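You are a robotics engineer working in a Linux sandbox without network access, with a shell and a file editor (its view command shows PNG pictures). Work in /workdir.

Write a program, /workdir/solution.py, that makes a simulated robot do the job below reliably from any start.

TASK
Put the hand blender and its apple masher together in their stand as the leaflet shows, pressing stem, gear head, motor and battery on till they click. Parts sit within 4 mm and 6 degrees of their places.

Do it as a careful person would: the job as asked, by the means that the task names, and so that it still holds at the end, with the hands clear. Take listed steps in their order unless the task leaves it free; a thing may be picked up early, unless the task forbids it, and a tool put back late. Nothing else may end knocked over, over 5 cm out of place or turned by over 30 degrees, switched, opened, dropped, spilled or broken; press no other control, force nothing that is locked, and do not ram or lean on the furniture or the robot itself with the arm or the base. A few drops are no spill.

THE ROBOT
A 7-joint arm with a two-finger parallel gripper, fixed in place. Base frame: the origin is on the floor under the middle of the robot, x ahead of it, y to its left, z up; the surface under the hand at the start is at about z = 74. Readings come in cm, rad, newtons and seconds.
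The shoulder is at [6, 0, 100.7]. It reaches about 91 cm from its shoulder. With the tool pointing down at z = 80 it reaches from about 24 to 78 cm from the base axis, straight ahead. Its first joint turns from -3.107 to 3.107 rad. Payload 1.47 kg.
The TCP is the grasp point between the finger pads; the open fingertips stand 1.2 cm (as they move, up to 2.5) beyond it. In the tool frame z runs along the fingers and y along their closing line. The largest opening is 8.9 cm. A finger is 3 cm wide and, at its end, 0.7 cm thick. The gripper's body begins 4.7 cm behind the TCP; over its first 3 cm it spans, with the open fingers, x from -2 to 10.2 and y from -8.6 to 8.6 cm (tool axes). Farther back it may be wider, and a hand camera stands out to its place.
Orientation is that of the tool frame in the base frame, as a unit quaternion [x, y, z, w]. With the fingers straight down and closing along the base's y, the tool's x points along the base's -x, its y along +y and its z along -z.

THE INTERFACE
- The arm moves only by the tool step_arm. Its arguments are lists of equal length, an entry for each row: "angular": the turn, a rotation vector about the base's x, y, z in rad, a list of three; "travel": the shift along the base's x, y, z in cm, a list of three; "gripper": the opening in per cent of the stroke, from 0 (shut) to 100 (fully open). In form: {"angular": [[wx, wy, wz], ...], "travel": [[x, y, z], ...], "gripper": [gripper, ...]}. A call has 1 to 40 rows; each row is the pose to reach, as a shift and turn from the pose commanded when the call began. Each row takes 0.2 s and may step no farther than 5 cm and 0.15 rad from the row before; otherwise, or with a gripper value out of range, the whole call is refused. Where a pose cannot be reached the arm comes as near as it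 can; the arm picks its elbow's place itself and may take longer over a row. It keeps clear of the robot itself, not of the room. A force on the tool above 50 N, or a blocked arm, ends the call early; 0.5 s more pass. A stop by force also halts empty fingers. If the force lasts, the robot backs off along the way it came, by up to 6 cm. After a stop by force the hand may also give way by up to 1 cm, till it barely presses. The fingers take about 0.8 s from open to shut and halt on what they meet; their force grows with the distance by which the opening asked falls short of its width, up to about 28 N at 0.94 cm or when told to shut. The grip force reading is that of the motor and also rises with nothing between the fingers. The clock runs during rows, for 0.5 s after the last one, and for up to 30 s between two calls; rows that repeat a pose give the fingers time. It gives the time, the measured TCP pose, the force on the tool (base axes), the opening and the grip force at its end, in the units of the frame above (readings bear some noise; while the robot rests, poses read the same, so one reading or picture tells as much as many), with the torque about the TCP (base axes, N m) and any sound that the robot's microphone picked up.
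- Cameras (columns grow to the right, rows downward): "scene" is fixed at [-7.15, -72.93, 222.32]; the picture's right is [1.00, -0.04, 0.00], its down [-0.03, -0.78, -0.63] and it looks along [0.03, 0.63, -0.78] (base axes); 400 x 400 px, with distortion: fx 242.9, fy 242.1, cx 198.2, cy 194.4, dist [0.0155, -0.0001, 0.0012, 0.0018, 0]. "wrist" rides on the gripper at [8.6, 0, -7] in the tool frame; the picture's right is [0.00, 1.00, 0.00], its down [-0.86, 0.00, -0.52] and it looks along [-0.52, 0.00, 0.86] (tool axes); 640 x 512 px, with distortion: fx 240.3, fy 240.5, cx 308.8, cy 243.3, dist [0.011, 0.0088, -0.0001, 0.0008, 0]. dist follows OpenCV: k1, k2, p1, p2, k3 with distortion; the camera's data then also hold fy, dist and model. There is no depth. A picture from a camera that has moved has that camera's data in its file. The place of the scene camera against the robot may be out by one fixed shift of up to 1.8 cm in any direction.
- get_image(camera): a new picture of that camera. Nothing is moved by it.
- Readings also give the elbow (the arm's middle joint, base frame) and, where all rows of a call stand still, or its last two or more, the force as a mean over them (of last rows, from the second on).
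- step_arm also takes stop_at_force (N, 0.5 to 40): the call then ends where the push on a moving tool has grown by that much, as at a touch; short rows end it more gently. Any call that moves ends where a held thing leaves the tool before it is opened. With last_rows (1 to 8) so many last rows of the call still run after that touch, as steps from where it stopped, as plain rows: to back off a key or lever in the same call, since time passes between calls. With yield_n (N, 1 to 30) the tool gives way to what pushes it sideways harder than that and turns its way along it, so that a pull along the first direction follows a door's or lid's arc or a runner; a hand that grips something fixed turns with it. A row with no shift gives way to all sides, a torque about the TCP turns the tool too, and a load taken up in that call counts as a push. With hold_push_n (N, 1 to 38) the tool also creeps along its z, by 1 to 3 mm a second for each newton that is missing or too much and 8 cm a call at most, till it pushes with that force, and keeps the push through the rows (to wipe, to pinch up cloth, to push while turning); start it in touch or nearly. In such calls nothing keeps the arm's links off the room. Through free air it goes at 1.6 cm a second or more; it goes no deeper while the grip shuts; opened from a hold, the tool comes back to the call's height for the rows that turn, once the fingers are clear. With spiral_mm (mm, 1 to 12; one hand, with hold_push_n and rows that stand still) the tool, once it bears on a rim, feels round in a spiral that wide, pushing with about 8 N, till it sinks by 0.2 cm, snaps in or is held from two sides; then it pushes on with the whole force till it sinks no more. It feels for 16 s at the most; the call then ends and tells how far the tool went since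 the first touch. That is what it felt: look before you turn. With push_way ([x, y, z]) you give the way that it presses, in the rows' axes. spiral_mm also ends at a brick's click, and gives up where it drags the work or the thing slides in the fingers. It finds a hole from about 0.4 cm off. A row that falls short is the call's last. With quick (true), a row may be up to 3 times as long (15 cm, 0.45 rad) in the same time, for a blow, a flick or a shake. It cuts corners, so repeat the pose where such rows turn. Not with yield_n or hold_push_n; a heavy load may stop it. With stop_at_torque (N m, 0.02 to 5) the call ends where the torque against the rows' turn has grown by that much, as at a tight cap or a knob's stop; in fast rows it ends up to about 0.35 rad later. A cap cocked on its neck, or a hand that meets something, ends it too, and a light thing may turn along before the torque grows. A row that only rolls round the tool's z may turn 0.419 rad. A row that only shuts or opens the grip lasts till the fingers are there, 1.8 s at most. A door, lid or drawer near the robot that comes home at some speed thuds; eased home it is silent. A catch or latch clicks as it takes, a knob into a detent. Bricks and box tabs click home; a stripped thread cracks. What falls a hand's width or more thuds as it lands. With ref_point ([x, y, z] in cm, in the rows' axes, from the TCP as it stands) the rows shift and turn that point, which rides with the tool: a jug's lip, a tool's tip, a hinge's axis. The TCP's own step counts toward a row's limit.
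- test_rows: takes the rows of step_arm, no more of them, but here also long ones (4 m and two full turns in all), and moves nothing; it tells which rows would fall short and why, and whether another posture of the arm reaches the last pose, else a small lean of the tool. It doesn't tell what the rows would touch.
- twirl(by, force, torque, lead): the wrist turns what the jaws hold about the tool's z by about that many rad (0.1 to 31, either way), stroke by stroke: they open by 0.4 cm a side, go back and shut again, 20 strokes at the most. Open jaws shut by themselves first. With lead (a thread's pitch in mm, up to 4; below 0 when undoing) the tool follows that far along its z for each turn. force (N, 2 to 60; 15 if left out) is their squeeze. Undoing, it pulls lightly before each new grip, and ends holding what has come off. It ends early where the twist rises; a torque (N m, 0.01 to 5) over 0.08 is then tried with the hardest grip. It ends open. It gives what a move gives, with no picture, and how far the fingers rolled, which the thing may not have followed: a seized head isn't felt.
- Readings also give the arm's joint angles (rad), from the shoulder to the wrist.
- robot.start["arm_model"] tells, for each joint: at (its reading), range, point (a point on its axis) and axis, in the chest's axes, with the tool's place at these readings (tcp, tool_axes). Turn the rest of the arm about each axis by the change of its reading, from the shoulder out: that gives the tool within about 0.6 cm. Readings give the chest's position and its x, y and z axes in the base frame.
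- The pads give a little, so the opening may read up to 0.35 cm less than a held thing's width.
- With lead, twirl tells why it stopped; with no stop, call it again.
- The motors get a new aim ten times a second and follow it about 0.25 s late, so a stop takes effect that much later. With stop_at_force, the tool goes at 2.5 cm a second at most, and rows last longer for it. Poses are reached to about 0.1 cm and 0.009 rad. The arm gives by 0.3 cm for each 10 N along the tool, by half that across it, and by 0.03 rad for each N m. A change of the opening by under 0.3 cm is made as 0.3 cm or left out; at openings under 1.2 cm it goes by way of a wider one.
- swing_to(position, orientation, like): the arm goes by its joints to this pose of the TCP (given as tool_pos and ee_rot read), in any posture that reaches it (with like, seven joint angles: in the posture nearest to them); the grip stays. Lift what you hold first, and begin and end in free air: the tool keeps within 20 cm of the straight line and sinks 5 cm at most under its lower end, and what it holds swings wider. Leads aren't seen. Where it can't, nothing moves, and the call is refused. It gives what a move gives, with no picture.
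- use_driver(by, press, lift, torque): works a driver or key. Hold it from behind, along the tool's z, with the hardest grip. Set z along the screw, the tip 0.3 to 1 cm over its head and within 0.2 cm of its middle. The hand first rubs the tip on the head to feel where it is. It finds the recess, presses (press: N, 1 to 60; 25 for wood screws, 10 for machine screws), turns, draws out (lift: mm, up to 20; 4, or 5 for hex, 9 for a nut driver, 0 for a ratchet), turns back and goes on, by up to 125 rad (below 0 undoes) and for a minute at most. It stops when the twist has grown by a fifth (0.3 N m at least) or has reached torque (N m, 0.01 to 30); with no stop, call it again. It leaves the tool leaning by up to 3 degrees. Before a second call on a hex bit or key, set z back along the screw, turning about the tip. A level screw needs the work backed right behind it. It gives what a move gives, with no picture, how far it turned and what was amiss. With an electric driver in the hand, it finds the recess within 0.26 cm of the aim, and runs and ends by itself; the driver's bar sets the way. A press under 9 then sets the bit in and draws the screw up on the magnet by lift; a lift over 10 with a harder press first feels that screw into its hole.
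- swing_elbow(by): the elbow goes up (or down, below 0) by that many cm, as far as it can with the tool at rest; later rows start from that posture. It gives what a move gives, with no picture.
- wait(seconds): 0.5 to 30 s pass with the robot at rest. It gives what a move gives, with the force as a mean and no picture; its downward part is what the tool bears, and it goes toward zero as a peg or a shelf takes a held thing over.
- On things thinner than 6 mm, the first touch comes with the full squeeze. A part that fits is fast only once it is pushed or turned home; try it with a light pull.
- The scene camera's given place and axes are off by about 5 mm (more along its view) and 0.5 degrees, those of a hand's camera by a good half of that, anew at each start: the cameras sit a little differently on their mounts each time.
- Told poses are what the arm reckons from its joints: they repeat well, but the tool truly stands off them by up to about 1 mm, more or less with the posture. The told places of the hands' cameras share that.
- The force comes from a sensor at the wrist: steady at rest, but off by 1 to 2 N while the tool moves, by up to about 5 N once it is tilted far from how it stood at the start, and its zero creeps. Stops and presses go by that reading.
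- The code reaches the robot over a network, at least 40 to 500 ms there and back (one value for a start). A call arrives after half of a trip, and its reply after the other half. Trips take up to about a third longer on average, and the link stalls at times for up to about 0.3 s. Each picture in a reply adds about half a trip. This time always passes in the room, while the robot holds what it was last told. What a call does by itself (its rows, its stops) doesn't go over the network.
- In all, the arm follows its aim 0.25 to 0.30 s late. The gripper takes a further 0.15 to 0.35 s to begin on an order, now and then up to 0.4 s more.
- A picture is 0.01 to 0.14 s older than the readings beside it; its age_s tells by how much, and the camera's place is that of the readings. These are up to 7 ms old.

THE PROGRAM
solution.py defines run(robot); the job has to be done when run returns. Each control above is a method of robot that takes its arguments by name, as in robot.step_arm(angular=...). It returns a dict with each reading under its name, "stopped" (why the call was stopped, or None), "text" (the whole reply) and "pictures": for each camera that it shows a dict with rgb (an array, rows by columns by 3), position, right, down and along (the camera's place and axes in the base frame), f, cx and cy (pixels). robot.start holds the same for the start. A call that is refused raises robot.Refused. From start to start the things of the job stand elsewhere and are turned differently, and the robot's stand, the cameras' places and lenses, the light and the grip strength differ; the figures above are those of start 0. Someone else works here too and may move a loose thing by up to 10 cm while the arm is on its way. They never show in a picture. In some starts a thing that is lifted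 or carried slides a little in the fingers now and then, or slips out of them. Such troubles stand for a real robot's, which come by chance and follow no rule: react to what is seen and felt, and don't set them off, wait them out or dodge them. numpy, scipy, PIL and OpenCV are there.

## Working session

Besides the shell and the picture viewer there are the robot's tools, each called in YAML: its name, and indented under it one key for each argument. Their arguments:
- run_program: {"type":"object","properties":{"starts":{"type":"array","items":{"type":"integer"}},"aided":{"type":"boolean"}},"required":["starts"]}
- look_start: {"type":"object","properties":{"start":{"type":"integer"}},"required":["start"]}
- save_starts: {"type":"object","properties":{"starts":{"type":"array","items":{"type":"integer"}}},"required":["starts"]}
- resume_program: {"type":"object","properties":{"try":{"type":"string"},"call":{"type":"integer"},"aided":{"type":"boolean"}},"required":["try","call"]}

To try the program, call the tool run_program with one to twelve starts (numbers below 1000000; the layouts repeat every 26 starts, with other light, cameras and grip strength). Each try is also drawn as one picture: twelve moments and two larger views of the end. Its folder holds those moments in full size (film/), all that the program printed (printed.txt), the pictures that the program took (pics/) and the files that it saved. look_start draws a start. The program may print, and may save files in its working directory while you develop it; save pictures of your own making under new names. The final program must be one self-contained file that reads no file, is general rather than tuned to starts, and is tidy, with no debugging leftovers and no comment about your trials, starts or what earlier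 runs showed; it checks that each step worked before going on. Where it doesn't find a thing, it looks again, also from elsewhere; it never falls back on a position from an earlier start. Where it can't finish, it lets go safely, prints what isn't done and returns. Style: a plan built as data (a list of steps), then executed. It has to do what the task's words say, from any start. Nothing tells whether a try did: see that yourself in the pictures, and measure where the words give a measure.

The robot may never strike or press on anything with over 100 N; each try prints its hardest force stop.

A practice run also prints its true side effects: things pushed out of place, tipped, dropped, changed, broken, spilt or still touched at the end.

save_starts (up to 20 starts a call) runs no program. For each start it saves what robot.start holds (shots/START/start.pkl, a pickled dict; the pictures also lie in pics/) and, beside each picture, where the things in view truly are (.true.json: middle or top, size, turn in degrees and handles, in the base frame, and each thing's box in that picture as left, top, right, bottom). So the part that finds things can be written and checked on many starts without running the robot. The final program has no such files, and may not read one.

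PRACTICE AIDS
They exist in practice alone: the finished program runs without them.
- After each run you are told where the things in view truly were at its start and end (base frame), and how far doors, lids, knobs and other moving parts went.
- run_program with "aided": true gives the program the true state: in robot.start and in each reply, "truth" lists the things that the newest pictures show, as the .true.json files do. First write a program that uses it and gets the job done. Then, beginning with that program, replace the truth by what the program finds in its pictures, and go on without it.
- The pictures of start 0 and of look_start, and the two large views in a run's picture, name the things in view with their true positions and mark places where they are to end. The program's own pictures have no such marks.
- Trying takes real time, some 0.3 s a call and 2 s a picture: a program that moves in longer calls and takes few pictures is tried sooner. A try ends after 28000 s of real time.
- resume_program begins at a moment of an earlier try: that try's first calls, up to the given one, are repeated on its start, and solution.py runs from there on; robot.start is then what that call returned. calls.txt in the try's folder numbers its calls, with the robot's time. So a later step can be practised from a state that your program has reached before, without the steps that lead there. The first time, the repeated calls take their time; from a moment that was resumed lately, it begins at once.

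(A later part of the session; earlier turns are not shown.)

run_program:
  starts: [21,22,23,16,17,20]
  aided: true

```text
start 21: the program ran to its end; ended at 1122 s after 434 calls; force stops 0; side effects: none; picture: runs/021_start21/film.png
truly, at the start (base frame, cm): blender stand middle [51.8, -10.3, 75.9], turned -97.0 degrees; mashing cage middle [39.6, -30.1, 75.8], turned 170.0 degrees; mashing paddle middle [38.4, -4.2, 75.7], turned 92.0 degrees; drive rod middle [40.2, -11.5, 78.7], turned 60.0 degrees; blending foot middle [61.0, 13.0, 81.0], turned -79.0 degrees; drive rod middle [37.1, -16.6, 78.7], turned 60.0 degrees; masher stem middle [61.9, -29.2, 79.6], turned -11.0 degrees; gear head middle [65.1, -2.9, 76.6], turned -171.0 degrees; motor unit middle [52.1, 17.8, 80.0], turned -45.0 degrees; battery pack middle [64.3, -14.9, 76.3], turned 136.0 degrees; rod holder middle [38.6, -14.1, 75.6], turned -120.0 degrees; leaflet middle [81.3, -14.2, 87.3], turned -92.0 degrees; screw band middle [45.5, 28.3, 75.0], turned 90.0 degrees; screw band middle [54.2, 28.9, 75.0], turned 90.0 degrees; screw band middle [36.8, 28.9, 75.0], turned 90.0 degrees
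truly, at the end (base frame, cm): blender stand middle [51.8, -10.3, 75.9], turned -97.0 degrees; mashing cage middle [52.6, -5.1, 77.2], turned 178.0 degrees; blending foot middle [61.0, 13.0, 81.0], turned -79.0 degrees; drive rod middle [37.1, -16.7, 78.7], turned 60.0 degrees; masher stem middle [52.6, -5.1, 84.1], turned -9.0 degrees; gear head middle [52.6, -5.1, 90.7], turned -118.0 degrees; motor unit middle [52.1, 17.8, 80.0], turned -45.0 degrees; battery pack middle [44.5, -33.9, 76.3], turned 113.0 degrees; rod holder middle [38.7, -14.1, 75.6], turned -120.0 degrees
first rod: it slipped out of the fingers
first rod: the hand cannot get at it
first rod: the hand cannot get at it
first rod: the hand cannot get at it
first rod: the hand cannot get at it
first rod: the hand cannot get at it
gear head: it slipped out of the fingers
gear head: the fingers touched something on their way down
gear head: the fingers touched something on their way down
gear head: the fingers touched something on their way down
The blender and the masher are assembled.
calls 434 t 1122.4

start 22: the program ran to its end; ended at 544 s after 198 calls; force stops 0; side effects: none; picture: runs/021_start22/film.png
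truly, at the start (base frame, cm): blender stand middle [48.1, -0.1, 75.9], turned -8.0 degrees; mashing cage middle [62.4, -33.5, 75.8], turned 138.0 degrees; mashing paddle middle [58.4, 15.1, 75.7], turned 84.0 degrees; drive rod middle [32.3, -6.7, 78.7], turned 89.0 degrees; blending foot middle [47.2, 17.6, 81.0], turned -178.0 degrees; drive rod middle [32.3, -12.7, 78.7], turned 89.0 degrees; masher stem middle [50.6, -22.9, 79.6], turned 4.0 degrees; gear head middle [38.1, 14.0, 76.6], turned -146.0 degrees; motor unit middle [30.8, 0.8, 80.0], turned 59.0 degrees; battery pack middle [38.6, -25.1, 76.3], turned 84.0 degrees; screw band middle [49.2, 33.9, 75.0], turned 90.0 degrees; screw band middle [40.5, 33.3, 75.0], turned 90.0 degrees; screw band middle [57.9, 33.3, 75.0], turned 90.0 degrees; screw band middle [31.8, 33.9, 75.0], turned 90.0 degrees; glass lid middle [49.7, 43.3, 75.4], turned 90.0 degrees; glass lid middle [41.9, 43.3, 75.4], turned 90.0 degrees
truly, at the end (base frame, cm): blender stand middle [48.1, -0.1, 75.9], turned -8.0 degrees; mashing cage middle [43.1, 0.6, 77.2], turned 162.0 degrees; drive rod middle [39.9, 8.5, 74.6], turned 107.0 degrees; blending foot middle [47.2, 17.6, 81.0], turned -178.0 degrees; drive rod middle [32.3, -12.7, 78.7], turned 89.0 degrees; masher stem middle [43.1, 0.6, 84.1], turned 2.0 degrees; gear head middle [38.1, 14.0, 76.6], turned -146.0 degrees; motor unit middle [30.8, 0.8, 80.0], turned 59.0 degrees; battery pack middle [38.6, -25.1, 76.3], turned 84.0 degrees; rod holder middle [32.3, -9.7, 75.6], turned -91.0 degrees
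first rod: it slipped out of the fingers
first rod: the hand cannot get at it
first rod: the hand cannot get at it
first rod: the hand cannot get at it
first rod: the hand cannot get at it
first rod: the hand cannot get at it
first rod: the hand cannot get at it
The first rod could not be put in its place.
Not done: first rod onto stem, gear head onto stem
calls 198 t 544.3

start 23: the program ran to its end; ended at 443 s after 209 calls; force stops 25, the hardest at 87 N; side effects: hb foot on the floor; hb rod is still touched; picture: runs/021_start23/film.png
truly, at the start (base frame, cm): blender stand middle [63.7, -13.2, 75.9], turned -94.0 degrees; mashing cage middle [51.1, -36.0, 75.8], turned -72.0 degrees; mashing paddle middle [75.8, -10.7, 75.7], turned 6.0 degrees; drive rod middle [48.9, -12.1, 78.7], turned 71.0 degrees; blending foot middle [68.5, 11.7, 81.0], turned 28.0 degrees; drive rod middle [46.9, -17.8, 78.7], turned 71.0 degrees; masher stem middle [80.0, -36.3, 79.6], turned -132.0 degrees; gear head middle [50.6, -2.0, 76.6], turned 154.0 degrees; motor unit middle [58.9, 5.7, 80.0], turned 163.0 degrees; battery pack middle [49.0, -26.3, 76.3], turned -107.0 degrees; rod holder middle [47.9, -14.9, 75.6], turned -109.0 degrees
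truly, at the end (base frame, cm): blender stand middle [63.7, -13.2, 75.9], turned -94.0 degrees; mashing cage middle [64.1, -7.9, 77.2], turned -77.0 degrees; drive rod middle [34.4, 11.7, 111.8], turned 124.0 degrees; blending foot middle [12.2, 25.7, 2.5], turned 77.0 degrees; drive rod middle [46.9, -17.8, 78.7], turned 71.0 degrees; masher stem middle [64.1, -7.9, 84.1], turned 177.0 degrees; gear head middle [50.9, -2.4, 76.6], turned 153.0 degrees; motor unit middle [58.9, 5.7, 80.0], turned 163.0 degrees; battery pack middle [49.0, -26.3, 76.3], turned -107.0 degrees; screw band middle [46.8, 28.9, 75.0], turned 90.0 degrees
 in row 5: the force on the tool passed its limit at 50 N (the readings are from after the stop); the commanded pose is now the measured one)
first rod: the arm did not get there (stopped in row 5: the force on the tool passed its limit at 50 N (the readings are from after the stop); the commanded pose is now the measured one)
first rod: the arm did not get there (stopped in row 4: the force on the tool passed its limit at 50 N (the readings are from after the stop); the commanded pose is now the measured one)
first rod: the arm did not get there (stopped in row 5: the force on the tool passed its limit at 68 N (the readings are from after the stop); the commanded pose is now the measured one)
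first rod: the arm did not get there (stopped in row 6: the force on the tool passed its limit at 74 N (the readings are from after the stop); the commanded pose is now the measured one)
first rod: the arm did not get there (stopped in row 6: the force on the tool passed its limit at 75 N (the readings are from after the stop); the commanded pose is now the measured one)
first rod: the arm did not get there (stopped in row 6: the force on the tool passed its limit at 74 N (the readings are from after the stop); the commanded pose is now the measured one)
first rod: the arm did not get there (stopped in row 4: the force on the tool passed its limit at 50 N (the readings are from after the stop); the commanded pose is now the measured one)
first rod: the arm did not get there (stopped in row 5: the force on the tool passed its limit at 81 N (the readings are from after the stop); the commanded pose is now the measured one)
first rod: the arm did not get there (stopped in row 4: the force on the tool passed its limit at 50 N (the readings are from after the stop); the commanded pose is now the measured one)
first rod: the arm did not get there (stopped in row 5: the force on the tool passed its limit at 50 N (the readings are from after the stop); the commanded pose is now the measured one)
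first rod: the arm did not get there (stopped in row 4: the force on the tool passed its limit at 50 N (the readings are from after the stop); the commanded pose is now the measured one)
first rod: the arm did not get there (stopped in row 4: the force on the tool passed its limit at 50 N (the readings are from after the stop); the commanded pose is now the measured one)
The first rod could not be put in its place.
Not done: first rod onto stem, gear head onto stem
calls 209 t 442.8

start 16: the program ran to its end; ended at 469 s after 186 calls; force stops 0; side effects: none; picture: runs/021_start16/film.png
truly, at the start (base frame, cm): blender stand middle [55.8, 6.2, 75.9], turned -52.0 degrees; mashing cage middle [43.4, -11.6, 75.8], turned 87.0 degrees; mashing paddle middle [38.3, 15.1, 75.7], turned -21.0 degrees; drive rod middle [35.1, 1.5, 78.7], turned 86.0 degrees; blending foot middle [59.9, 24.0, 81.0], turned -31.0 degrees; drive rod middle [34.7, -4.5, 78.7], turned 86.0 degrees; masher stem middle [62.1, -17.6, 79.6], turned -106.0 degrees; gear head middle [57.9, 33.8, 76.6], turned 123.0 degrees; motor unit middle [35.5, 25.7, 80.0], turned 31.0 degrees; battery pack middle [40.3, -21.5, 76.3], turned -71.0 degrees; rod holder middle [34.9, -1.5, 75.6], turned -94.0 degrees; screw band middle [36.8, 43.9, 75.0], turned 90.0 degrees; screw band middle [45.5, 43.3, 75.0], turned 90.0 degrees
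truly, at the end (base frame, cm): blender stand middle [55.8, 6.2, 75.9], turned -52.0 degrees; mashing cage middle [52.7, 10.4, 77.2], turned 105.0 degrees; blending foot middle [59.9, 24.0, 81.0], turned -31.0 degrees; drive rod middle [34.7, -4.5, 78.7], turned 86.0 degrees; masher stem middle [52.7, 10.4, 84.1], turned -101.0 degrees; gear head middle [52.7, 10.4, 90.7], turned 23.0 degrees; motor unit middle [35.5, 25.7, 80.0], turned 31.0 degrees; battery pack middle [40.3, -21.5, 76.3], turned -71.0 degrees; rod holder middle [34.9, -1.5, 75.6], turned -94.0 degrees
first rod: it slipped out of the fingers
gear head: it slipped out of the fingers
The blender and the masher are assembled.
calls 186 t 468.4

start 17: the program ran to its end; ended at 901 s after 308 calls; force stops 0; side effects: none; picture: runs/021_start17/film.png
truly, at the start (base frame, cm): blender stand middle [44.2, -12.7, 75.9], turned -100.0 degrees; mashing cage middle [44.0, 8.9, 75.8], turned -94.0 degrees; mashing paddle middle [36.0, 20.5, 75.7], turned -49.0 degrees; drive rod middle [32.5, -9.8, 78.7], turned 86.0 degrees; blending foot middle [46.3, 22.5, 81.0], turned -91.0 degrees; drive rod middle [32.2, -15.8, 78.7], turned 86.0 degrees; masher stem middle [46.4, -31.4, 79.6], turned 115.0 degrees; gear head middle [57.0, 7.7, 76.6], turned 152.0 degrees; motor unit middle [57.2, -2.2, 80.0], turned -76.0 degrees; battery pack middle [56.2, -12.3, 76.3], turned -115.0 degrees; rod holder middle [32.4, -12.8, 75.6], turned -94.0 degrees; leaflet middle [74.1, -8.1, 87.3], turned -84.0 degrees; screw band middle [40.5, 33.3, 75.0], turned 90.0 degrees
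truly, at the end (base frame, cm): blender stand middle [44.2, -12.7, 75.9], turned -100.0 degrees; mashing cage middle [45.2, -7.7, 77.2], turned -103.0 degrees; drive rod middle [32.3, -9.6, 78.8], turned 77.0 degrees; blending foot middle [46.3, 22.5, 81.0], turned -91.0 degrees; drive rod middle [32.1, -15.8, 78.7], turned 86.0 degrees; masher stem middle [45.2, -7.7, 84.1], turned 115.0 degrees; gear head middle [57.0, 7.7, 76.6], turned 152.0 degrees; motor unit middle [57.2, -2.2, 80.0], turned -76.0 degrees; battery pack middle [56.2, -12.3, 76.3], turned -115.0 degrees; screw band middle [31.8, 33.9, 75.0], turned 90.0 degrees; screw band middle [40.5, 33.3, 75.0], turned 90.0 degrees
first rod: it slipped out of the fingers
first rod: the first rod is nowhere to be seen
first rod: the hand cannot get at it
first rod: the first rod is nowhere to be seen
first rod: the first rod is nowhere to be seen
first rod: the first rod is nowhere to be seen
first rod: the first rod is nowhere to be seen
first rod: the arm did not get there (out of reach)
first rod: the first rod is nowhere to be seen
The first rod could not be put in its place.
Not done: first rod onto stem, gear head onto stem
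calls 308 t 901.2

start 20: the program ran to its end; ended at 434 s after 180 calls; force stops 0; side effects: none; picture: runs/021_start20/film.png
truly, at the start (base frame, cm): blender stand middle [65.2, -0.4, 75.9], turned -90.0 degrees; mashing cage middle [49.7, -8.2, 75.8], turned 84.0 degrees; mashing paddle middle [42.5, 3.5, 75.7], turned 132.0 degrees; drive rod middle [53.1, 7.2, 78.7], turned 91.0 degrees; blending foot middle [71.7, 28.2, 81.0], turned -172.0 degrees; drive rod middle [53.2, 1.2, 78.7], turned 91.0 degrees; masher stem middle [70.9, -23.1, 79.6], turned 179.0 degrees; gear head middle [68.5, 19.5, 76.6], turned -13.0 degrees; motor unit middle [51.5, 21.9, 80.0], turned -158.0 degrees; battery pack middle [40.4, -15.9, 76.3], turned 56.0 degrees; rod holder middle [53.2, 4.2, 75.6], turned -89.0 degrees
truly, at the end (base frame, cm): blender stand middle [65.2, -0.4, 75.9], turned -90.0 degrees; mashing cage middle [65.3, 4.7, 77.2], turned 91.0 degrees; blending foot middle [71.7, 28.2, 81.0], turned -172.0 degrees; drive rod middle [53.2, 1.2, 78.7], turned 91.0 degrees; masher stem middle [65.3, 4.7, 84.1], turned 175.0 degrees; gear head middle [65.3, 4.7, 90.7], turned -15.0 degrees; motor unit middle [51.5, 21.9, 80.0], turned -158.0 degrees; battery pack middle [40.4, -15.9, 76.3], turned 56.0 degrees; rod holder middle [53.2, 4.2, 75.6], turned -89.0 degrees
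first rod: it slipped out of the fingers
gear head: it slipped out of the fingers
The blender and the masher are assembled.
calls 180 t 433.6
```

```bash
cd /workdir && ls && ls runs/021_start23 && wc -l runs/021_start23/log.txt src/*.py
```

```text
dev
pics
runs
shots
solution.py
src
start0
calls.txt
film
film.png
log.txt
pics
printed.txt
solution.py
tr.pkl
   212 runs/021_start23/log.txt
   261 src/a_shapes.py
   213 src/b_vision.py
   158 src/c_search.py
   255 src/d_arm.py
   160 src/e_scene.py
   263 src/f_grasps.py
   456 src/g_job.py
  1978 total
```

```bash
cd /workdir && cat src/g_job.py
```

```text
# ---------------------------------------------------------------- the job

@dataclass(frozen=True)
class Step:
    part: str
    onto: str
    seat: tuple  # where the part's underside ends, in the axes of what it goes onto
    depth: float  # how far it slides in after it could first catch on a rim
    slack: float = 0.0  # how far above its seat it may be let go
    clicks: bool = False


PLAN = [
    Step("cage", "stand", (BIG_RING, 0, PLATE), depth=1.2, slack=0.4),
    Step("paddle", "cage", (0, 0, 0.4), depth=3.2, slack=0.6),
    Step("stem", "cage", (0, 0, 3.0), depth=0.8, clicks=True),
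    Step("first rod", "stem", (0, 0, 4.15), depth=7.15, slack=1.8),
    Step("gear head", "stem", (0, 0, 9.78), depth=2.9, clicks=True),
    Step("foot", "stand", (SMALL_RING, 0, PLATE), depth=2.4, slack=0.4),
    Step("second rod", "foot", (0, 0, 6.95), depth=7.15, slack=1.8),
    Step("motor", "foot", (0, 0, 12.55), depth=2.9, clicks=True),
    Step("battery", "motor", (0, 0, 10.75), depth=1.5, clicks=True),
]

LANDMARKS = ["stand", "cage", "stem", "gear head", "holder"]
DOWNWARD = 30 * DEG  # the pitch at which the camera looks straight down
SURVEY = np.array([[x, y, z, heading * DEG, DOWNWARD] for x, y, z, heading in [
    (35, -18, 104, 0), (56, -20, 104, 0), (52, -12, 102, 90), (56, 22, 104, 0), (52, 16, 102, -90), (35, 20, 104, 0)]])
SECOND_SURVEY = np.array([[x, y, 99, heading * DEG, DOWNWARD] for x, y, heading in [
    (40, 34, 40), (60, 30, 60), (64, 2, 0), (42, 0, 0), (62, -28, -60), (40, -32, -40)]])
CRUISE = TABLE + 19  # the empty hand passes over every loose part at this height
# Presses to try in turn: the force, and the width in mm of a spiral that feels for the hole.
FIRM_PRESSES = [(18, 0), (28, 0), (28, 3), (36, 0)]
LIGHT_PRESSES = [(8, 0), (8, 3), (8, 0)]
SPIGOT = 1.5  # a part that stops higher than this above its seat is not on its spigot
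FINGER_SLIDE = 3.0  # how far the fingers may slide down a part while they press it on
ACTIONS_PER_STEP, SAME_TROUBLES = 50, 6  # after so many the job is given up


class Hopeless(Exception):
    """The job cannot be finished."""


class Job:
    def __init__(self, robot):
        self.robot, self.arm, self.scene, self.mount = robot, Arm(robot), Scene(), Mount()
        self.held = self.grip = self.in_hand = None  # the held part's name, its grip and its pose in the tool's axes
        self.bound_for_seat = False  # or else for a free spot on the table
        self.button_known = False
        self.failed_poses = []
        self.hemmed_in = []  # parts round which room is being made
        self.misses = 0
        self.done = []

    # ------------------------------------------------------------ going and looking

    def riding_cloud(self):
        cloud = hand_cloud(round(self.arm.gap), round(self.arm.opening))
        return np.vstack([cloud, self.in_hand.cloud()]) if self.held else cloud

    def travel(self, goal):
        """Goes to a pose, over whatever is in the way."""
        arm, terrain, cloud = self.arm, self.scene.terrain(), self.riding_cloud()
        start = arm.pose
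        far = np.linalg.norm((goal - start)[:2]) > 13
        pace, floor = (3.0, TABLE) if self.held else (4.0, CRUISE if far else min(start[2], goal[2]))
        plumb = [1, 1, 1, 1, 0]
        for stops in ([], [drawn_in(start, 58), drawn_in(goal, 58)], [drawn_in(p, 58) * plumb for p in (start, goal)]):
            route = terrain.route([start, *stops, goal], cloud, pace, floor)
            if np.isfinite(arm.strain(route[2:])).all():
                break
        arm.move(route, pace)

    def untwist(self):
        if self.arm.is_twisted():
            pose = drawn_in(self.arm.pose, 42)
            top = max(top_of(thing)[2] for thing in self.scene.others("leaflet"))
            self.travel(np.r_[pose[:2], top + 14, pose[3], 0])
            self.arm.swing(self.arm.pose)

    def picture(self):
        reply = self.robot.get_image(camera="wrist")
        self.arm.listen(reply)
        return View(reply["pictures"]["wrist"], self.arm.gap, self.mount)

    def past_load(self, view):
        return view.without(self.arm.tool.absolute(self.in_hand)) if self.held else view

    def go_near(self, pose):
        """Goes to a pose in free air, or as close to it as the arm easily gets."""
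        reaches = np.linalg.norm(pose[:2] - SHOULDER) - np.arange(0, 25, 1.5)
        poses = self.scene.terrain().above(np.array([drawn_in(pose, r) for r in reaches]), self.riding_cloud(), 1.5)
        self.travel(poses[np.isfinite(self.arm.strain(poses)).argmax()])

    def look_from(self, poses):
        views = []
        for pose in poses:
            self.go_near(pose)
            views.append(self.past_load(self.picture()))
        return views

    def around(self, point, height=TABLE + 21):
        """Three poses that show a point from different sides."""
        reach = np.clip(np.linalg.norm(point[:2] - SHOULDER), 30, 64)
        x, y = SHOULDER + reach * unit(point[:2] - SHOULDER)
        headings = self.nearest_first(bearing(point) + np.array([-110, 0, 110]) * DEG)
        return [np.array([x, y, height, heading, 8 * DEG]) for heading in headings]

    def nearest_first(self, headings):
        """A rising sequence of headings, begun at the end that is nearer to the hand's own."""
        return headings if self.arm.pose[3] < headings.mean() else headings[::-1]

    def survey(self):
        """Finds the things, and from their pictures the camera's exact place on the hand."""
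        arm, scene = self.arm, self.scene
        poses = SURVEY if arm.pose[1] < 0 else SURVEY[::-1]
        arm.move([raised(arm.pose, 108 - arm.pose[2])])
        arm.swing(raised(poses[0], 4))
        views = []
        for pose in poses:
            arm.move([pose, pose])
            views.append(self.picture())
        self.mount.table_hue = table_hue(views, *MIDDLE_PATCH)
        scene.find("leaflet", views, BACK_PATCH, least=GONE)
        for name in LANDMARKS:
            scene.find(name, views, TABLE_PATCH)
        fit(scene.others(), views, calibrate=True)
        for name in [*LANDMARKS, "motor", "battery", "paddle", "foot"]:
            if name not in scene.things and not scene.find(name, views, TABLE_PATCH):
                self.seek(name)
        views += self.look_from(self.around(scene.things["stand"].pos, CRUISE))
        fit([thing for thing in scene.others() if thing.kind != "leaflet"], views, calibrate=True)
        scene.note_bare_table(views)
        for name, place in RODS.items():
            scene.things[name] = scene.things["holder"].absolute(Thing("rod", np.array(place)))
            scene.carriers[name] = "holder"

    def seek(self, name, guesses=()):
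        """Looks for a thing around its last place, then all over the table; gives the views that show it."""
        scene, views = self.scene, []
        near = top_of(scene.things[name]) if name in scene.things else scene.last_seen.get(name, TABLE_MIDDLE)
        height = max(near[2] + 5, TABLE + 21)
        if not self.held:
            self.arm.opening = STROKE
        for poses, patch, least in [(self.around(near, height), patch_around(near, 20), 0.45),
                                    (SECOND_SURVEY, TABLE_PATCH, 0.4), (SURVEY, TABLE_PATCH, LIKELY)]:
            views = views[-6:] + self.look_from([raised(pose, max(height - pose[2], 0)) for pose in poses])
            scene.review(views, fallen=True)
            if scene.find(name, views, patch, True, least, guesses):
                if scene.things[name].tilt > 45 * DEG:
                    self.look_at_both_ends(name)
                return views
        raise Trouble(f"the {name} is nowhere to be seen")

    def look_at_both_ends(self, name):
        """Makes sure of the pose of a part that has fallen over."""
        top, axis = top_of(self.scene.things[name]), azimuth(self.scene.things[name].rot[:, 2])
        end = bearing(top) + wrap(axis - bearing(top) + np.pi / 2, np.pi) - np.pi / 2
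        headings = self.nearest_first(end + np.array([0, 90, 180]) * DEG)
        views = self.look_from([np.r_[top + about_z(heading) @ [3, 0, 12], heading, 0] for heading in headings])
        self.scene.find(name, views, patch_around(top, 10), fallen=True)

    def view_from_above(self, point, pose):
        """Takes a picture with the camera over the point and the tool about as high and as turned as in pose."""
        pitch = np.clip(pose[4], -20 * DEG, 40 * DEG)
        back = CAMERA[0] + 12 * min(np.sin(pitch), 0)
        self.go_near(np.r_[point[:2] - back * about_z(pose[3])[:2, 0], pose[2:4], pitch])
        return self.picture()

    def look_for_button(self):
        """Looks round the motor; turns its axes so that -y faces the button, and tells whether that is known."""
        scene, motor = self.scene, self.scene.things["motor"]
        band = np.r_[motor.world(BUTTON_HEIGHT * UP)[:2], top_of(motor)[2]]
        self.arm.opening = STROKE
        for heading in self.nearest_first(bearing(band) + np.arange(-150, 151, 60) * DEG):
            views = self.look_from([np.r_[band + about_z(heading) @ [4, 0, 6], heading, 0]])
            self.relocate("motor", views)
            motor = scene.things["motor"]
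            angle = button_angle(motor, views[0], scene.others("motor"))
            if angle is not None:
                break
        else:
            if motor.tilt < 60 * DEG:
                return False
            angle = azimuth(-motor.rot[2])  # it lies on its button
        motor.rot = motor.rot @ about_z(angle + np.pi / 2)
        return True

    def relocate(self, name, views):
        """Brings the place of a thing up to date from views that should show it."""
        scene = self.scene
        carrier = scene.carriers.get(name)
        if carrier == "stand" and scene.confirm(name, views):
            return
        if not (scene.track(carrier or name, views) and (not carrier or scene.confirm(name, views))):
            if "stand" in (name, carrier):
                self.inspect_stand(name)
            else:
                scene.remove(name)
            raise Trouble(f"the {name} is not where it was")

    def inspect_stand(self, name):
        """Looks round the stand; if the named part has left its place there, it is to be put back."""
        views = self.seek("stand")
        if name in self.done and not self.scene.confirm(name, views):
            for step in PLAN:
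                if step.part in self.done and name in (step.part, step.onto):
                    self.done.remove(step.part)
                    self.scene.remove(step.part)

    def seat_of(self, step):
        return Thing("seat", self.scene.things[step.onto].world(step.seat), self.scene.things["stand"].rot)

    # ------------------------------------------------------------ taking a part

    def choose_grasp(self, name, step):
        """A grasp with which a part can go straight to its seat, or else one to set it down elsewhere."""
        self.button_known = name == "motor" and self.look_for_button()
        part, planner = self.scene.things[name], Planner(self.arm, self.scene.terrain(name))
        best_for = partial(planner.best_grasp, part, self.button_known, self.failed_poses)
        if name == step.part and (part.tilt < 30 * DEG or part.kind == "rod"):
            if grasp := best_for(partial(planner.seating, seat=self.seat_of(step), slack=step.slack), True):
                return grasp
        rests = planner.rests(part.kind, centre_of(part), self.hemmed_in)
        return best_for(partial(planner.setting_down, rests=rests), False)

    def fetch(self, step):
        """Takes the step's part; if that is hemmed in, takes a neighbour that is in the way or pushes it free."""
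        scene, self.hemmed_in = self.scene, []
        self.untwist()
        if grasp := self.choose_grasp(step.part, step):
            return self.pick(step.part, grasp)
        part = scene.things[step.part]
        self.hemmed_in = [part]
        loose = [name for name in GRIPS if name in scene.things and name not in (step.part, *self.done)]
        for name in sorted(loose, key=lambda name: np.linalg.norm(scene.things[name].pos - part.pos)):
            if (np.linalg.norm(scene.things[name].pos - centre_of(part)) < 18
                    and np.isfinite(Planner(self.arm, scene.terrain(step.part, name)).awkwardness(part))
                    and (grasp := self.choose_grasp(name, step))):
                return self.pick(name, grasp)
        return self.shove(step.part)

    def shove(self, name):
        """Pushes a part into the open with the shut fingers."""
        arm, scene = self.arm, self.scene
        path = Planner(arm, scene.terrain(name)).best_shove(scene.things[name], self.failed_poses)
        if path is None:
            scene.remove(name)
            raise Trouble("the hand cannot get at it")
        arm.set_fingers(0)
        self.travel(raised(path[0], 4))
        if arm.lower(-4 * UP) < 0.6:
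            arm.follow([arm.pose + path[-1] - path[0]], pace=0.4, stop_at_force=5.0)
        arm.ease()
        self.back_off(name, path[0])

    def pick(self, name, grasp):
        """Looks at a part from above and from close by, then takes it."""
        arm, scene, planned = self.arm, self.scene, self.scene.things[name]

        def aim(views):
            self.relocate(name, views)
            part = scene.things[name]
            if np.linalg.norm(part.pos - planned.pos) > 1.2 or part.rot[:, 2] @ planned.rot[:, 2] < 0.97:
                raise Trouble("it has moved")
            poses = grasp_poses(part, grasp.grip)[0]
            return poses[distance(poses, grasp.pose + np.r_[part.pos - planned.pos, 0, 0]).argmin()]

        arm.opening = grasp.opening
        views = [self.view_from_above(centre_of(planned), raised(grasp.pose, max(CRUISE - grasp.pose[2], 6)))]
        scene.review(views)
        pose = aim(views)
        self.travel(raised(pose, max(top_of(planned)[2] + 3.5 - pose[2], 3)))
        views.append(self.picture())
        if scene.refit(name, scene.things[name], views[1:])[0] < GONE:
            raise Trouble("it has moved")
        pose = aim(views)
        if arm.lower((pose - arm.pose)[:3], pace=0.5) > 0.3:
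            self.back_off(name, pose)
            raise Trouble("the fingers touched something on their way down")
        arm.ease()
        in_hand = arm.tool.relative(scene.things[name])
        arm.set_fingers(0)
        if abs(arm.gap - grasp.grip.width + 0.05) > (0.4 if grasp.grip.firm else 0.3 * grasp.grip.width):
            arm.set_fingers(grasp.opening)
            self.back_off(name, pose)
            raise Trouble("the fingers did not close on it")
        scene.remove(name)
        self.held, self.grip, self.in_hand, arm.held_width = name, grasp.grip, clamped(in_hand), arm.gap
        self.bound_for_seat, self.misses = grasp.for_seat, 0

    def back_off(self, name, pose):
        """Lifts the hand from a part that it may have disturbed."""
        self.failed_poses.append(pose)
        self.scene.remove(name)
        self.arm.move([raised(self.arm.pose, 6)], pace=2.0)

    def check_hold(self, view):
        """Measures how the part sits in the fingers, and tells whether it has slid."""
        was, self.in_hand = self.in_hand, measure_hold(self.in_hand, self.grip, [view.relative_to(self.arm.tool)])
        return np.linalg.norm(self.in_hand.pos - was.pos) > 0.1

    # ------------------------------------------------------------ putting it down

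    def line_up(self, step):
        """Brings the held part over its seat; tells how far above the seat it is to be let go."""
        arm, scene = self.arm, self.scene
        for _ in range(4):
            seat = self.seat_of(step)
            planner = Planner(arm, scene.terrain())
            cost, heading, release = planner.seating(self.in_hand, self.grip, arm.pose, seat, step.slack)
            if not np.isfinite(cost) or (step.clicks and abs(self.in_hand.rot[1, 2]) > 2.5 * DEG):
                break
            pose = holding_poses(self.in_hand, seat.pos, [heading])[0]
            view = self.view_from_above(seat.pos, raised(pose, step.depth + 2))
            slid = self.check_hold(view)
            self.relocate(step.onto, [self.past_load(view)])
            place = self.seat_of(step).pos
            if slid or np.linalg.norm(place - seat.pos) > 1:
                continue
            pose = holding_poses(self.in_hand, place, [heading])[0]
            self.travel(raised(pose, step.depth + 0.8))
            if not self.check_hold(self.picture()):
                return release
        self.bound_for_seat = False
        raise Trouble("it cannot be lined up as it is held")

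    def press_home(self, step):
        """Presses the lowered part on, unless it has caught too high or met nothing; tells whether it is in."""
        arm, seat = self.arm, self.seat_of(step).pos

        def height():
            return arm.tool.world(self.in_hand.pos)[2] - seat[2]

        def is_in():
            return arm.clicked if step.clicks else height() < step.slack + 0.3

        if -0.8 < height() < (SPIGOT if step.clicks else step.depth) + 0.4:
            for force, spiral in FIRM_PRESSES if step.clicks else LIGHT_PRESSES:
                if not is_in() and height() > (0.3 if spiral else -FINGER_SLIDE):
                    arm.press(force, spiral)
        arm.ease()
        return is_in()

    def insert(self, step):
        """Lowers the held part into its seat, presses it home and lets go."""
        arm, scene = self.arm, self.scene
        release = self.line_up(step)
        seat, hover = self.seat_of(step).pos, arm.pose
        arm.lower(seat - arm.tool.world(self.in_hand.pos) + (-1 if step.clicks else release or -0.3) * UP)
        if not self.press_home(step):
            self.misses += 1
            self.bound_for_seat = self.misses < 3
            arm.move([raised(arm.pose, hover[2] + 1 - arm.pose[2])], pace=1.0)
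            self.check_hold(self.picture())
            self.inspect_stand(step.onto)
            raise Trouble("it does not go in")
        part = stood_up(arm.tool.absolute(self.in_hand))
        self.let_go(TIGHT_PLAY)
        scene.put(step.part, replace(part, pos=np.r_[part.pos[:2], seat[2]]))
        if not scene.confirm(step.part, [self.picture()]) and not arm.clicked:
            scene.remove(step.part)
            raise Trouble("it does not look seated")

    def let_go(self, play):
        """Opens the fingers and lifts them off the part."""
        arm, top = self.arm, top_of(self.arm.tool.absolute(self.in_hand))
        self.scene.last_seen[self.held], self.held = top, None
        arm.set_fingers(self.grip.gap(play))
        arm.move([raised(arm.pose, max(top[2] + 6 - arm.pose[2], 4))] * 2, pace=2.0)

    def is_home(self, step):
        """Whether the part was last seen in its place, and has clicked if it should."""
        part = self.scene.things[step.part]
        off = max(part.tilt / (4 * DEG), np.linalg.norm((part.pos - self.seat_of(step).pos) / [0.8, 0.8, 0.4]))
        return self.arm.clicked and off < 4 if step.clicks else off < 1

    def set_down(self):
        """Puts the held part on a free spot of the table, upright if that can be done."""
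        arm, planner = self.arm, Planner(self.arm, self.scene.terrain())
        rests = planner.rests(self.in_hand.kind, arm.pose[:3], self.hemmed_in)
        self.travel(planner.terrain.above(raised(arm.pose, 1)[None], self.riding_cloud())[0])
        self.check_hold(self.picture())
        for _ in range(3):
            cost, pose = planner.setting_down(self.in_hand, self.grip, arm.pose, rests)
            if not np.isfinite(cost):
                pose = np.r_[rests[0, :3] - (self.riding_cloud() @ arm.tool.rot[2]).min() * UP, arm.angles]
            self.travel(raised(pose, 2))
            if not self.check_hold(self.picture()):
                break
        arm.lower((pose - arm.pose)[:3] - UP, pace=0.3)
        arm.ease()
        self.let_go(AMPLE_PLAY)

    # ------------------------------------------------------------ the whole

    def advance(self, step):
        """Does the next thing that the step needs, in whatever state its part is."""
        scene, kind = self.scene, kind_of(step.part)
        if self.held and not self.arm.held_width:
            self.let_go(TIGHT_PLAY)
        elif step.onto not in scene.things:
            self.seek(step.onto)
        elif step.part not in (*scene.things, self.held):
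            seat = self.seat_of(step).pos
            self.seek(step.part, [Thing(kind, seat, about_z(yaw * DEG)) for yaw in YAWS.get(kind, [0])])
        elif self.held == step.part and self.bound_for_seat:
            self.insert(step)
        elif self.held:
            self.set_down()
        elif self.is_home(step):
            scene.carriers[step.part] = "stand"
            self.done.append(step.part)
            self.failed_poses = []
        elif self.arm.clicked:
            raise Hopeless(f"The {step.part} has come out of the stand along with what it is fastened to.")
        else:
            self.fetch(step)

    def carry_out(self, plan):
        """Works on the first step that is not done, till none is left."""
        actions, troubles, clicked = Counter(), Counter(), {}
        while step := next((step for step in plan if step.part not in self.done), None):
            actions[step] += 1
            if actions[step] > ACTIONS_PER_STEP or SAME_TROUBLES in troubles.values():
                raise Hopeless(f"The {step.part} could not be put in its place.")
            self.arm.clicked = clicked.get(step, False)
            try:
                self.advance(step)
            except Trouble as trouble:
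                print(f"{step.part}: {trouble}")
                troubles[step, str(trouble)] += 1
            clicked[step] = step.clicks and self.arm.clicked

    def withdraw(self):
        """Puts down what is still held and takes the hand away."""
        with suppress(Trouble):
            if self.held:
                self.set_down()
        with suppress(Trouble):
            pose = drawn_in(self.arm.pose, 30)
            self.go_near(np.r_[pose[:2], TABLE + 40, pose[3], 0])


def run(robot):
    job = Job(robot)
    try:
        job.survey()
        job.carry_out(PLAN)
    except (Trouble, Hopeless) as trouble:
        print(trouble)
    job.withdraw()
    left = [f"{step.part} onto {step.onto}" for step in PLAN if step.part not in job.done]
    print("Not done: " + ", ".join(left) if left else "The blender and the masher are assembled.")
```

```bash
cd /workdir && cat src/d_arm.py
```

```text
# ---------------------------------------------------------------- the arm
# A pose of the tool is (x, y, z, heading, pitch). The camera's side faces the heading, the fingers lean
# that way by the pitch, and they always close along a level line.

class Trouble(Exception):
    """Something went otherwise than planned."""


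SHOULDER = np.array([6.0, 0.0])
GIVE = np.array([0.015, 0.015, 0.03])  # cm for each newton
# Joint ranges that keep the arm off its stops, its full stretch and a straight wrist.
EASY_LOW = np.array([-2.5, -1.8, -3, 0.75, -2.3, 0.2, -2.9])
EASY_HIGH = np.array([2.5, 1.9, 3, 3.13, 2.3, 2.9, 2.9])


def attitude(poses):
    return about_z(poses[..., 3]) @ about_y(-poses[..., 4]) @ np.diag([1.0, -1.0, -1.0])


def raised(poses, by):
    return poses + np.multiply.outer(by, [0, 0, 1, 0, 0])


def distance(poses, pose):
    return np.linalg.norm((poses - pose) * [1, 1, 1, 9, 9], axis=-1)


def bearing(points):
    return azimuth(points[..., :2] - SHOULDER)


def drawn_in(pose, reach):
    """The pose, brought within that distance of the shoulder's axis."""
    out = pose[:2] - SHOULDER
    return np.r_[SHOULDER + out * min(1, reach / np.linalg.norm(out)), pose[2:]]


class Arm:
    def __init__(self, robot):
        self.robot, self.reading = robot, robot.start
        self.model = {key: np.array(value, float) for key, value in robot.start["arm_model"].items()}
        self.chest = np.array(robot.start["chest position"])
        side = self.tool.rot[:, 0]
        rough = bearing(self.tool.pos) - self.reading["joint angles"][6]
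        self.angles = np.array([rough + wrap(azimuth(side) - rough), np.arcsin(side[2])])
        self.opening = STROKE
        self.held_width = None
        self.clicked = False

    @property
    def tool(self):
        return Thing("tool", np.array(self.reading["tool_pos"]), Rotation.from_quat(self.reading["ee_rot"]).as_matrix())

    @property
    def pose(self):
        return np.r_[self.reading["tool_pos"], self.angles]

    @property
    def gap(self):
        return float(np.clip(self.reading["finger_gap"], 0, STROKE))

    def postures(self, poses):
        """Joint angles for the poses with the elbow up, and whether they reach them."""
        model, wanted = self.model, attitude(poses)
        joints = np.tile([0, 0.3, 0, 1.7, 0, 1.2, 0], (len(poses), 1))
        joints[:, 0], joints[:, 6] = bearing(poses), bearing(poses) - poses[:, 3]
        for _ in range(16):
            rot, shift, points, axes = np.tile(np.eye(3), (len(poses), 1, 1)), self.chest, [], []
            for point, axis, angle in zip(model["point"], unit(model["axis"]), (joints - model["at"]).T):
                points.append(rot @ point + shift)
                axes.append(rot @ axis)
                rot = rot @ turn(np.outer(angle, axis))
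                shift = points[-1] - rot @ point
            tcp = rot @ model["tcp"] + shift
            miss = np.c_[(poses[:, :3] - tcp) / 30, turn_of(wanted @ model["tool_axes"] @ rot.transpose(0, 2, 1))]
            jacobian = np.dstack([np.cross(axes, tcp - np.array(points)) / 30, axes]).transpose(1, 0, 2)
            jacobian[:, 2] = 0
            normal = jacobian @ jacobian.transpose(0, 2, 1) + 1e-3 * np.eye(7)
            change = np.linalg.solve(normal, jacobian @ miss[..., None])[..., 0]
            joints += change / np.maximum(1, np.abs(change).max(1, keepdims=True) / 0.4)
        return joints, np.linalg.norm(miss, axis=1) < 0.005

    def strain(self, poses):
        """How awkward each pose is for the arm; infinite where it is out of easy reach."""
        joints, reached = self.postures(poses)
        margins = np.minimum(joints - EASY_LOW, EASY_HIGH - joints)
        return np.where(reached & (margins > 0).all(1), 3 * np.exp(-np.abs(margins) / 0.25).sum(1), np.inf)

    def listen(self, reply):
        self.clicked |= "snap" in str(reply.get("heard"))

    def note(self, reading):
        self.reading = reading
        self.listen(reading)
        if self.held_width and ("left the tool" in str(reading["stopped"]) or self.gap < 0.3 * self.held_width):
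            self.held_width = None
            raise Trouble("it slipped out of the fingers")

    def send(self, travel, angular, **guards):
        self.note(self.robot.step_arm(travel=travel.tolist(), angular=angular.tolist(),
                                      gripper=[100 * (self.opening / STROKE)] * len(travel), **guards))

    def stay(self, rows, **guards):
        self.send(np.zeros((rows, 3)), np.zeros((rows, 3)), **guards)

    def follow(self, waypoints, pace, **guards):
        """Moves through the waypoints at pace cm a row; tells whether it got to the end without a stop."""
        path = np.vstack([self.pose, waypoints])
        rows = np.vstack([line_between(a, b, pace)[1:] for a, b in zip(path, path[1:])])
        for poses in np.array_split(rows, -(-len(rows) // 40)):
            tool = self.tool
            try:
                self.send(poses[:, :3] - tool.pos, turn_of(attitude(poses) @ tool.rot.T), **guards)
            finally:
                nearest = np.linalg.norm(attitude(poses) - self.tool.rot, axis=(1, 2)).argmin()
                short = self.reading["stopped"] or "out of reach" in self.reading["text"]
                self.angles = poses[nearest if short else -1, 3:]
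            if short:
                return False
        return True

    def move(self, waypoints, pace=4.0):
        if not self.follow(waypoints, pace):
            raise Trouble(f"the arm did not get there ({self.reading['stopped'] or 'out of reach'})")

    def lower(self, shift, pace=0.4):
        """Shifts sideways, then goes down until it touches something; tells how far short of the end that was."""
        end = self.pose[2] + shift[2]
        travel = spread(shift * [1, 1, 0], shift, max(pace, abs(shift[2]) / 38))
        self.send(travel, 0 * travel, stop_at_force=4.0)
        return self.pose[2] - end

    def press(self, force, spiral):
        """Presses straight down; with a spiral, in mm, it feels round for the hole first."""
        self.stay(10, push_way=[0, 0, -1], hold_push_n=force, **({"spiral_mm": spiral} if spiral else {}))

    def ease(self):
        """Takes the load off whatever the tool presses on."""
        force = np.array(self.reading["force"])
        if np.linalg.norm(force) > 5:
            self.follow([self.pose + np.r_[0.85 * GIVE * force, 0, 0]], pace=0.5)

    def set_fingers(self, opening):
        self.opening, self.held_width = min(opening, STROKE), None
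        self.stay(2)

    def is_twisted(self):
        """Whether the arm has strayed far from its easy posture."""
        joints, reached = self.postures(self.pose[None])
        return reached[0] and np.abs(joints[0] - self.reading["joint angles"]).max() > 1.0

    def swing(self, pose):
        """Goes through free air to a pose, in the easy posture."""
        with suppress(self.robot.Refused):
            self.note(self.robot.swing_to(position=pose[:3].tolist(), like=self.postures(pose[None])[0][0].tolist(),
                                          orientation=Rotation.from_matrix(attitude(pose)).as_quat().tolist()))
            self.angles = pose[3:]


def line_between(start, end, pace):
    """Poses from start to end that lie one row apart."""
    change = end - start
    rows = max(np.linalg.norm(change[:3]) / pace, np.linalg.norm(change[3:]) / 0.12, 1)
    return np.linspace(start, end, int(np.ceil(rows - 1e-6)) + 1)


# ---------------------------------------------------------------- room to move

MAP_LOW, MAP_HIGH, CELL = np.array([10.0, -70.0]), np.array([125.0, 90.0]), 0.25
MAP = grid(MAP_LOW, MAP_HIGH, CELL)
MARGINS, MARGIN_COSTS = (0.25, 0.75, 1.5, 3.0), (np.inf, 3.0, 1.5, 0.7)
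CLUTTER_HEIGHT = 2.5
HAND = [Box((-2, -5, -7.7), (2, 5, -4.7)), Box((-4, -7, -17), (4, 7, -7.7)),
        Box((2, -6, -15), (10.2, 6, -4.7)), Box((-7, -7, -31), (7, 7, -17))]


@lru_cache(None)
def hand_cloud(*gaps):
    """Points on the hand and wrist, with the fingers at each of the gaps, in the tool's axes."""
    return np.vstack([box.surface(1.2)[0] for box in HAND]
                     + [box.surface(0.75)[0] for gap in gaps for box in finger_boxes(gap)])


def cells(points):
    ij = np.clip((points[..., :2] - MAP_LOW) / CELL + 0.5, 0, np.array(MAP.shape[:2]) - 1).astype(int)
    return ij[..., 0], ij[..., 1]


def widened(layer, margin):
    steps = spread(-margin, margin, CELL)
    return cv2.dilate(np.float32(layer), np.uint8(np.hypot(steps, steps[:, None]) < margin + CELL / 2))


class Terrain:
    """The heights of what stands on the table, widened by each of MARGINS."""

    def __init__(self, things, clutter):
        heights = np.full(MAP.shape[:2], TABLE)
        for thing in things:
            cloud = thing.cloud()
            np.maximum.at(heights, cells(cloud), cloud[:, 2])
            if thing.kind == "leaflet":
                heights[MAP[..., 0] > cloud[:, 0].max()] = TABLE + 60  # the wall behind it
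        self.clutter, self.cores = clutter > 0, -widened(-widened(heights, CELL), 1.0)
        cluttered = np.maximum(heights, TABLE + CLUTTER_HEIGHT * clutter)
        self.layers = np.dstack([widened(heights, MARGINS[0])] + [widened(cluttered, m) for m in MARGINS[1:]])

    def headroom(self, poses, cloud):
        """How far a cloud that rides with the tool is above the terrain, for each pose and margin."""
        points = poses[:, None, :3] + cloud @ attitude(poses).transpose(0, 2, 1)
        return (points[..., 2:] - self.layers[cells(points)]).min(1)

    def tightness(self, poses, cloud):
        """How cramped each pose is; infinite where the cloud would touch something."""
        return np.where(self.headroom(poses, cloud) < 0.15, MARGIN_COSTS, 0).sum(1)

    def height(self, points):
        return self.layers[(*cells(points), 0)]

    def lets_pass(self, points):
        """Whether the points are over the table and do no more than graze what stands on it."""
        return not (self.clutter[cells(points)] | (points[..., 2] < self.cores[cells(points)] - 0.4)).any()

    def could_bear(self, thing):
        """Whether the thing could rest at its pose, neither buried nor in mid-air."""
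        above = thing.cloud()[:, 2] - self.height(thing.cloud())
        return np.mean(above < -0.5) < 0.4 and above.min() < 1

    def above(self, poses, cloud, clearance=2.0):
        """The poses, raised where needed to clear everything by a wide margin."""
        return raised(poses, np.maximum(clearance - self.headroom(poses, cloud)[:, -1], 0))

    def route(self, stops, cloud, pace, floor):
        """Waypoints straight up, then across by way of the stops, no higher than needed, then straight down."""
        line = np.vstack([stops[0], *(line_between(a, b, pace)[1:] for a, b in zip(stops, stops[1:]))])
        line[:, 2] = floor
        needed = maximum_filter1d(self.above(line, cloud)[:, 2], 3)
        needed[[0, -1]] = np.maximum(needed[[0, -1]], [stops[0][2], stops[-1][2]])
        line[:, 2] = np.minimum(np.maximum.accumulate(needed), np.maximum.accumulate(needed[::-1])[::-1])
        return np.vstack([line[0], line, line[-1], stops[-1]])

    def free_spots(self, near, shun, count=6):
        """Roomy places on the bare table within easy reach and far from the things to shun, the nearer ones first."""
        room = distance_transform_edt(self.layers[..., 1] <= TABLE) * CELL
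        reach = np.linalg.norm(MAP[..., :2] - SHOULDER, axis=2)
        merit = (np.minimum(room, 9) - 0.1 * np.linalg.norm((MAP - near)[..., :2], axis=2)
                 - 0.4 * np.maximum(np.abs(reach - 46) - 8, 0) - 100 * (room < 4))
        merit -= sum(50 * (np.linalg.norm(MAP - centre_of(thing), axis=2) < 20) for thing in shun)
        spots = []
        for _ in range(count):
            spots.append(MAP.reshape(-1, 3)[merit.argmax()])
            merit[np.linalg.norm(MAP - spots[-1], axis=2) < 6] = -np.inf
        return spots
```

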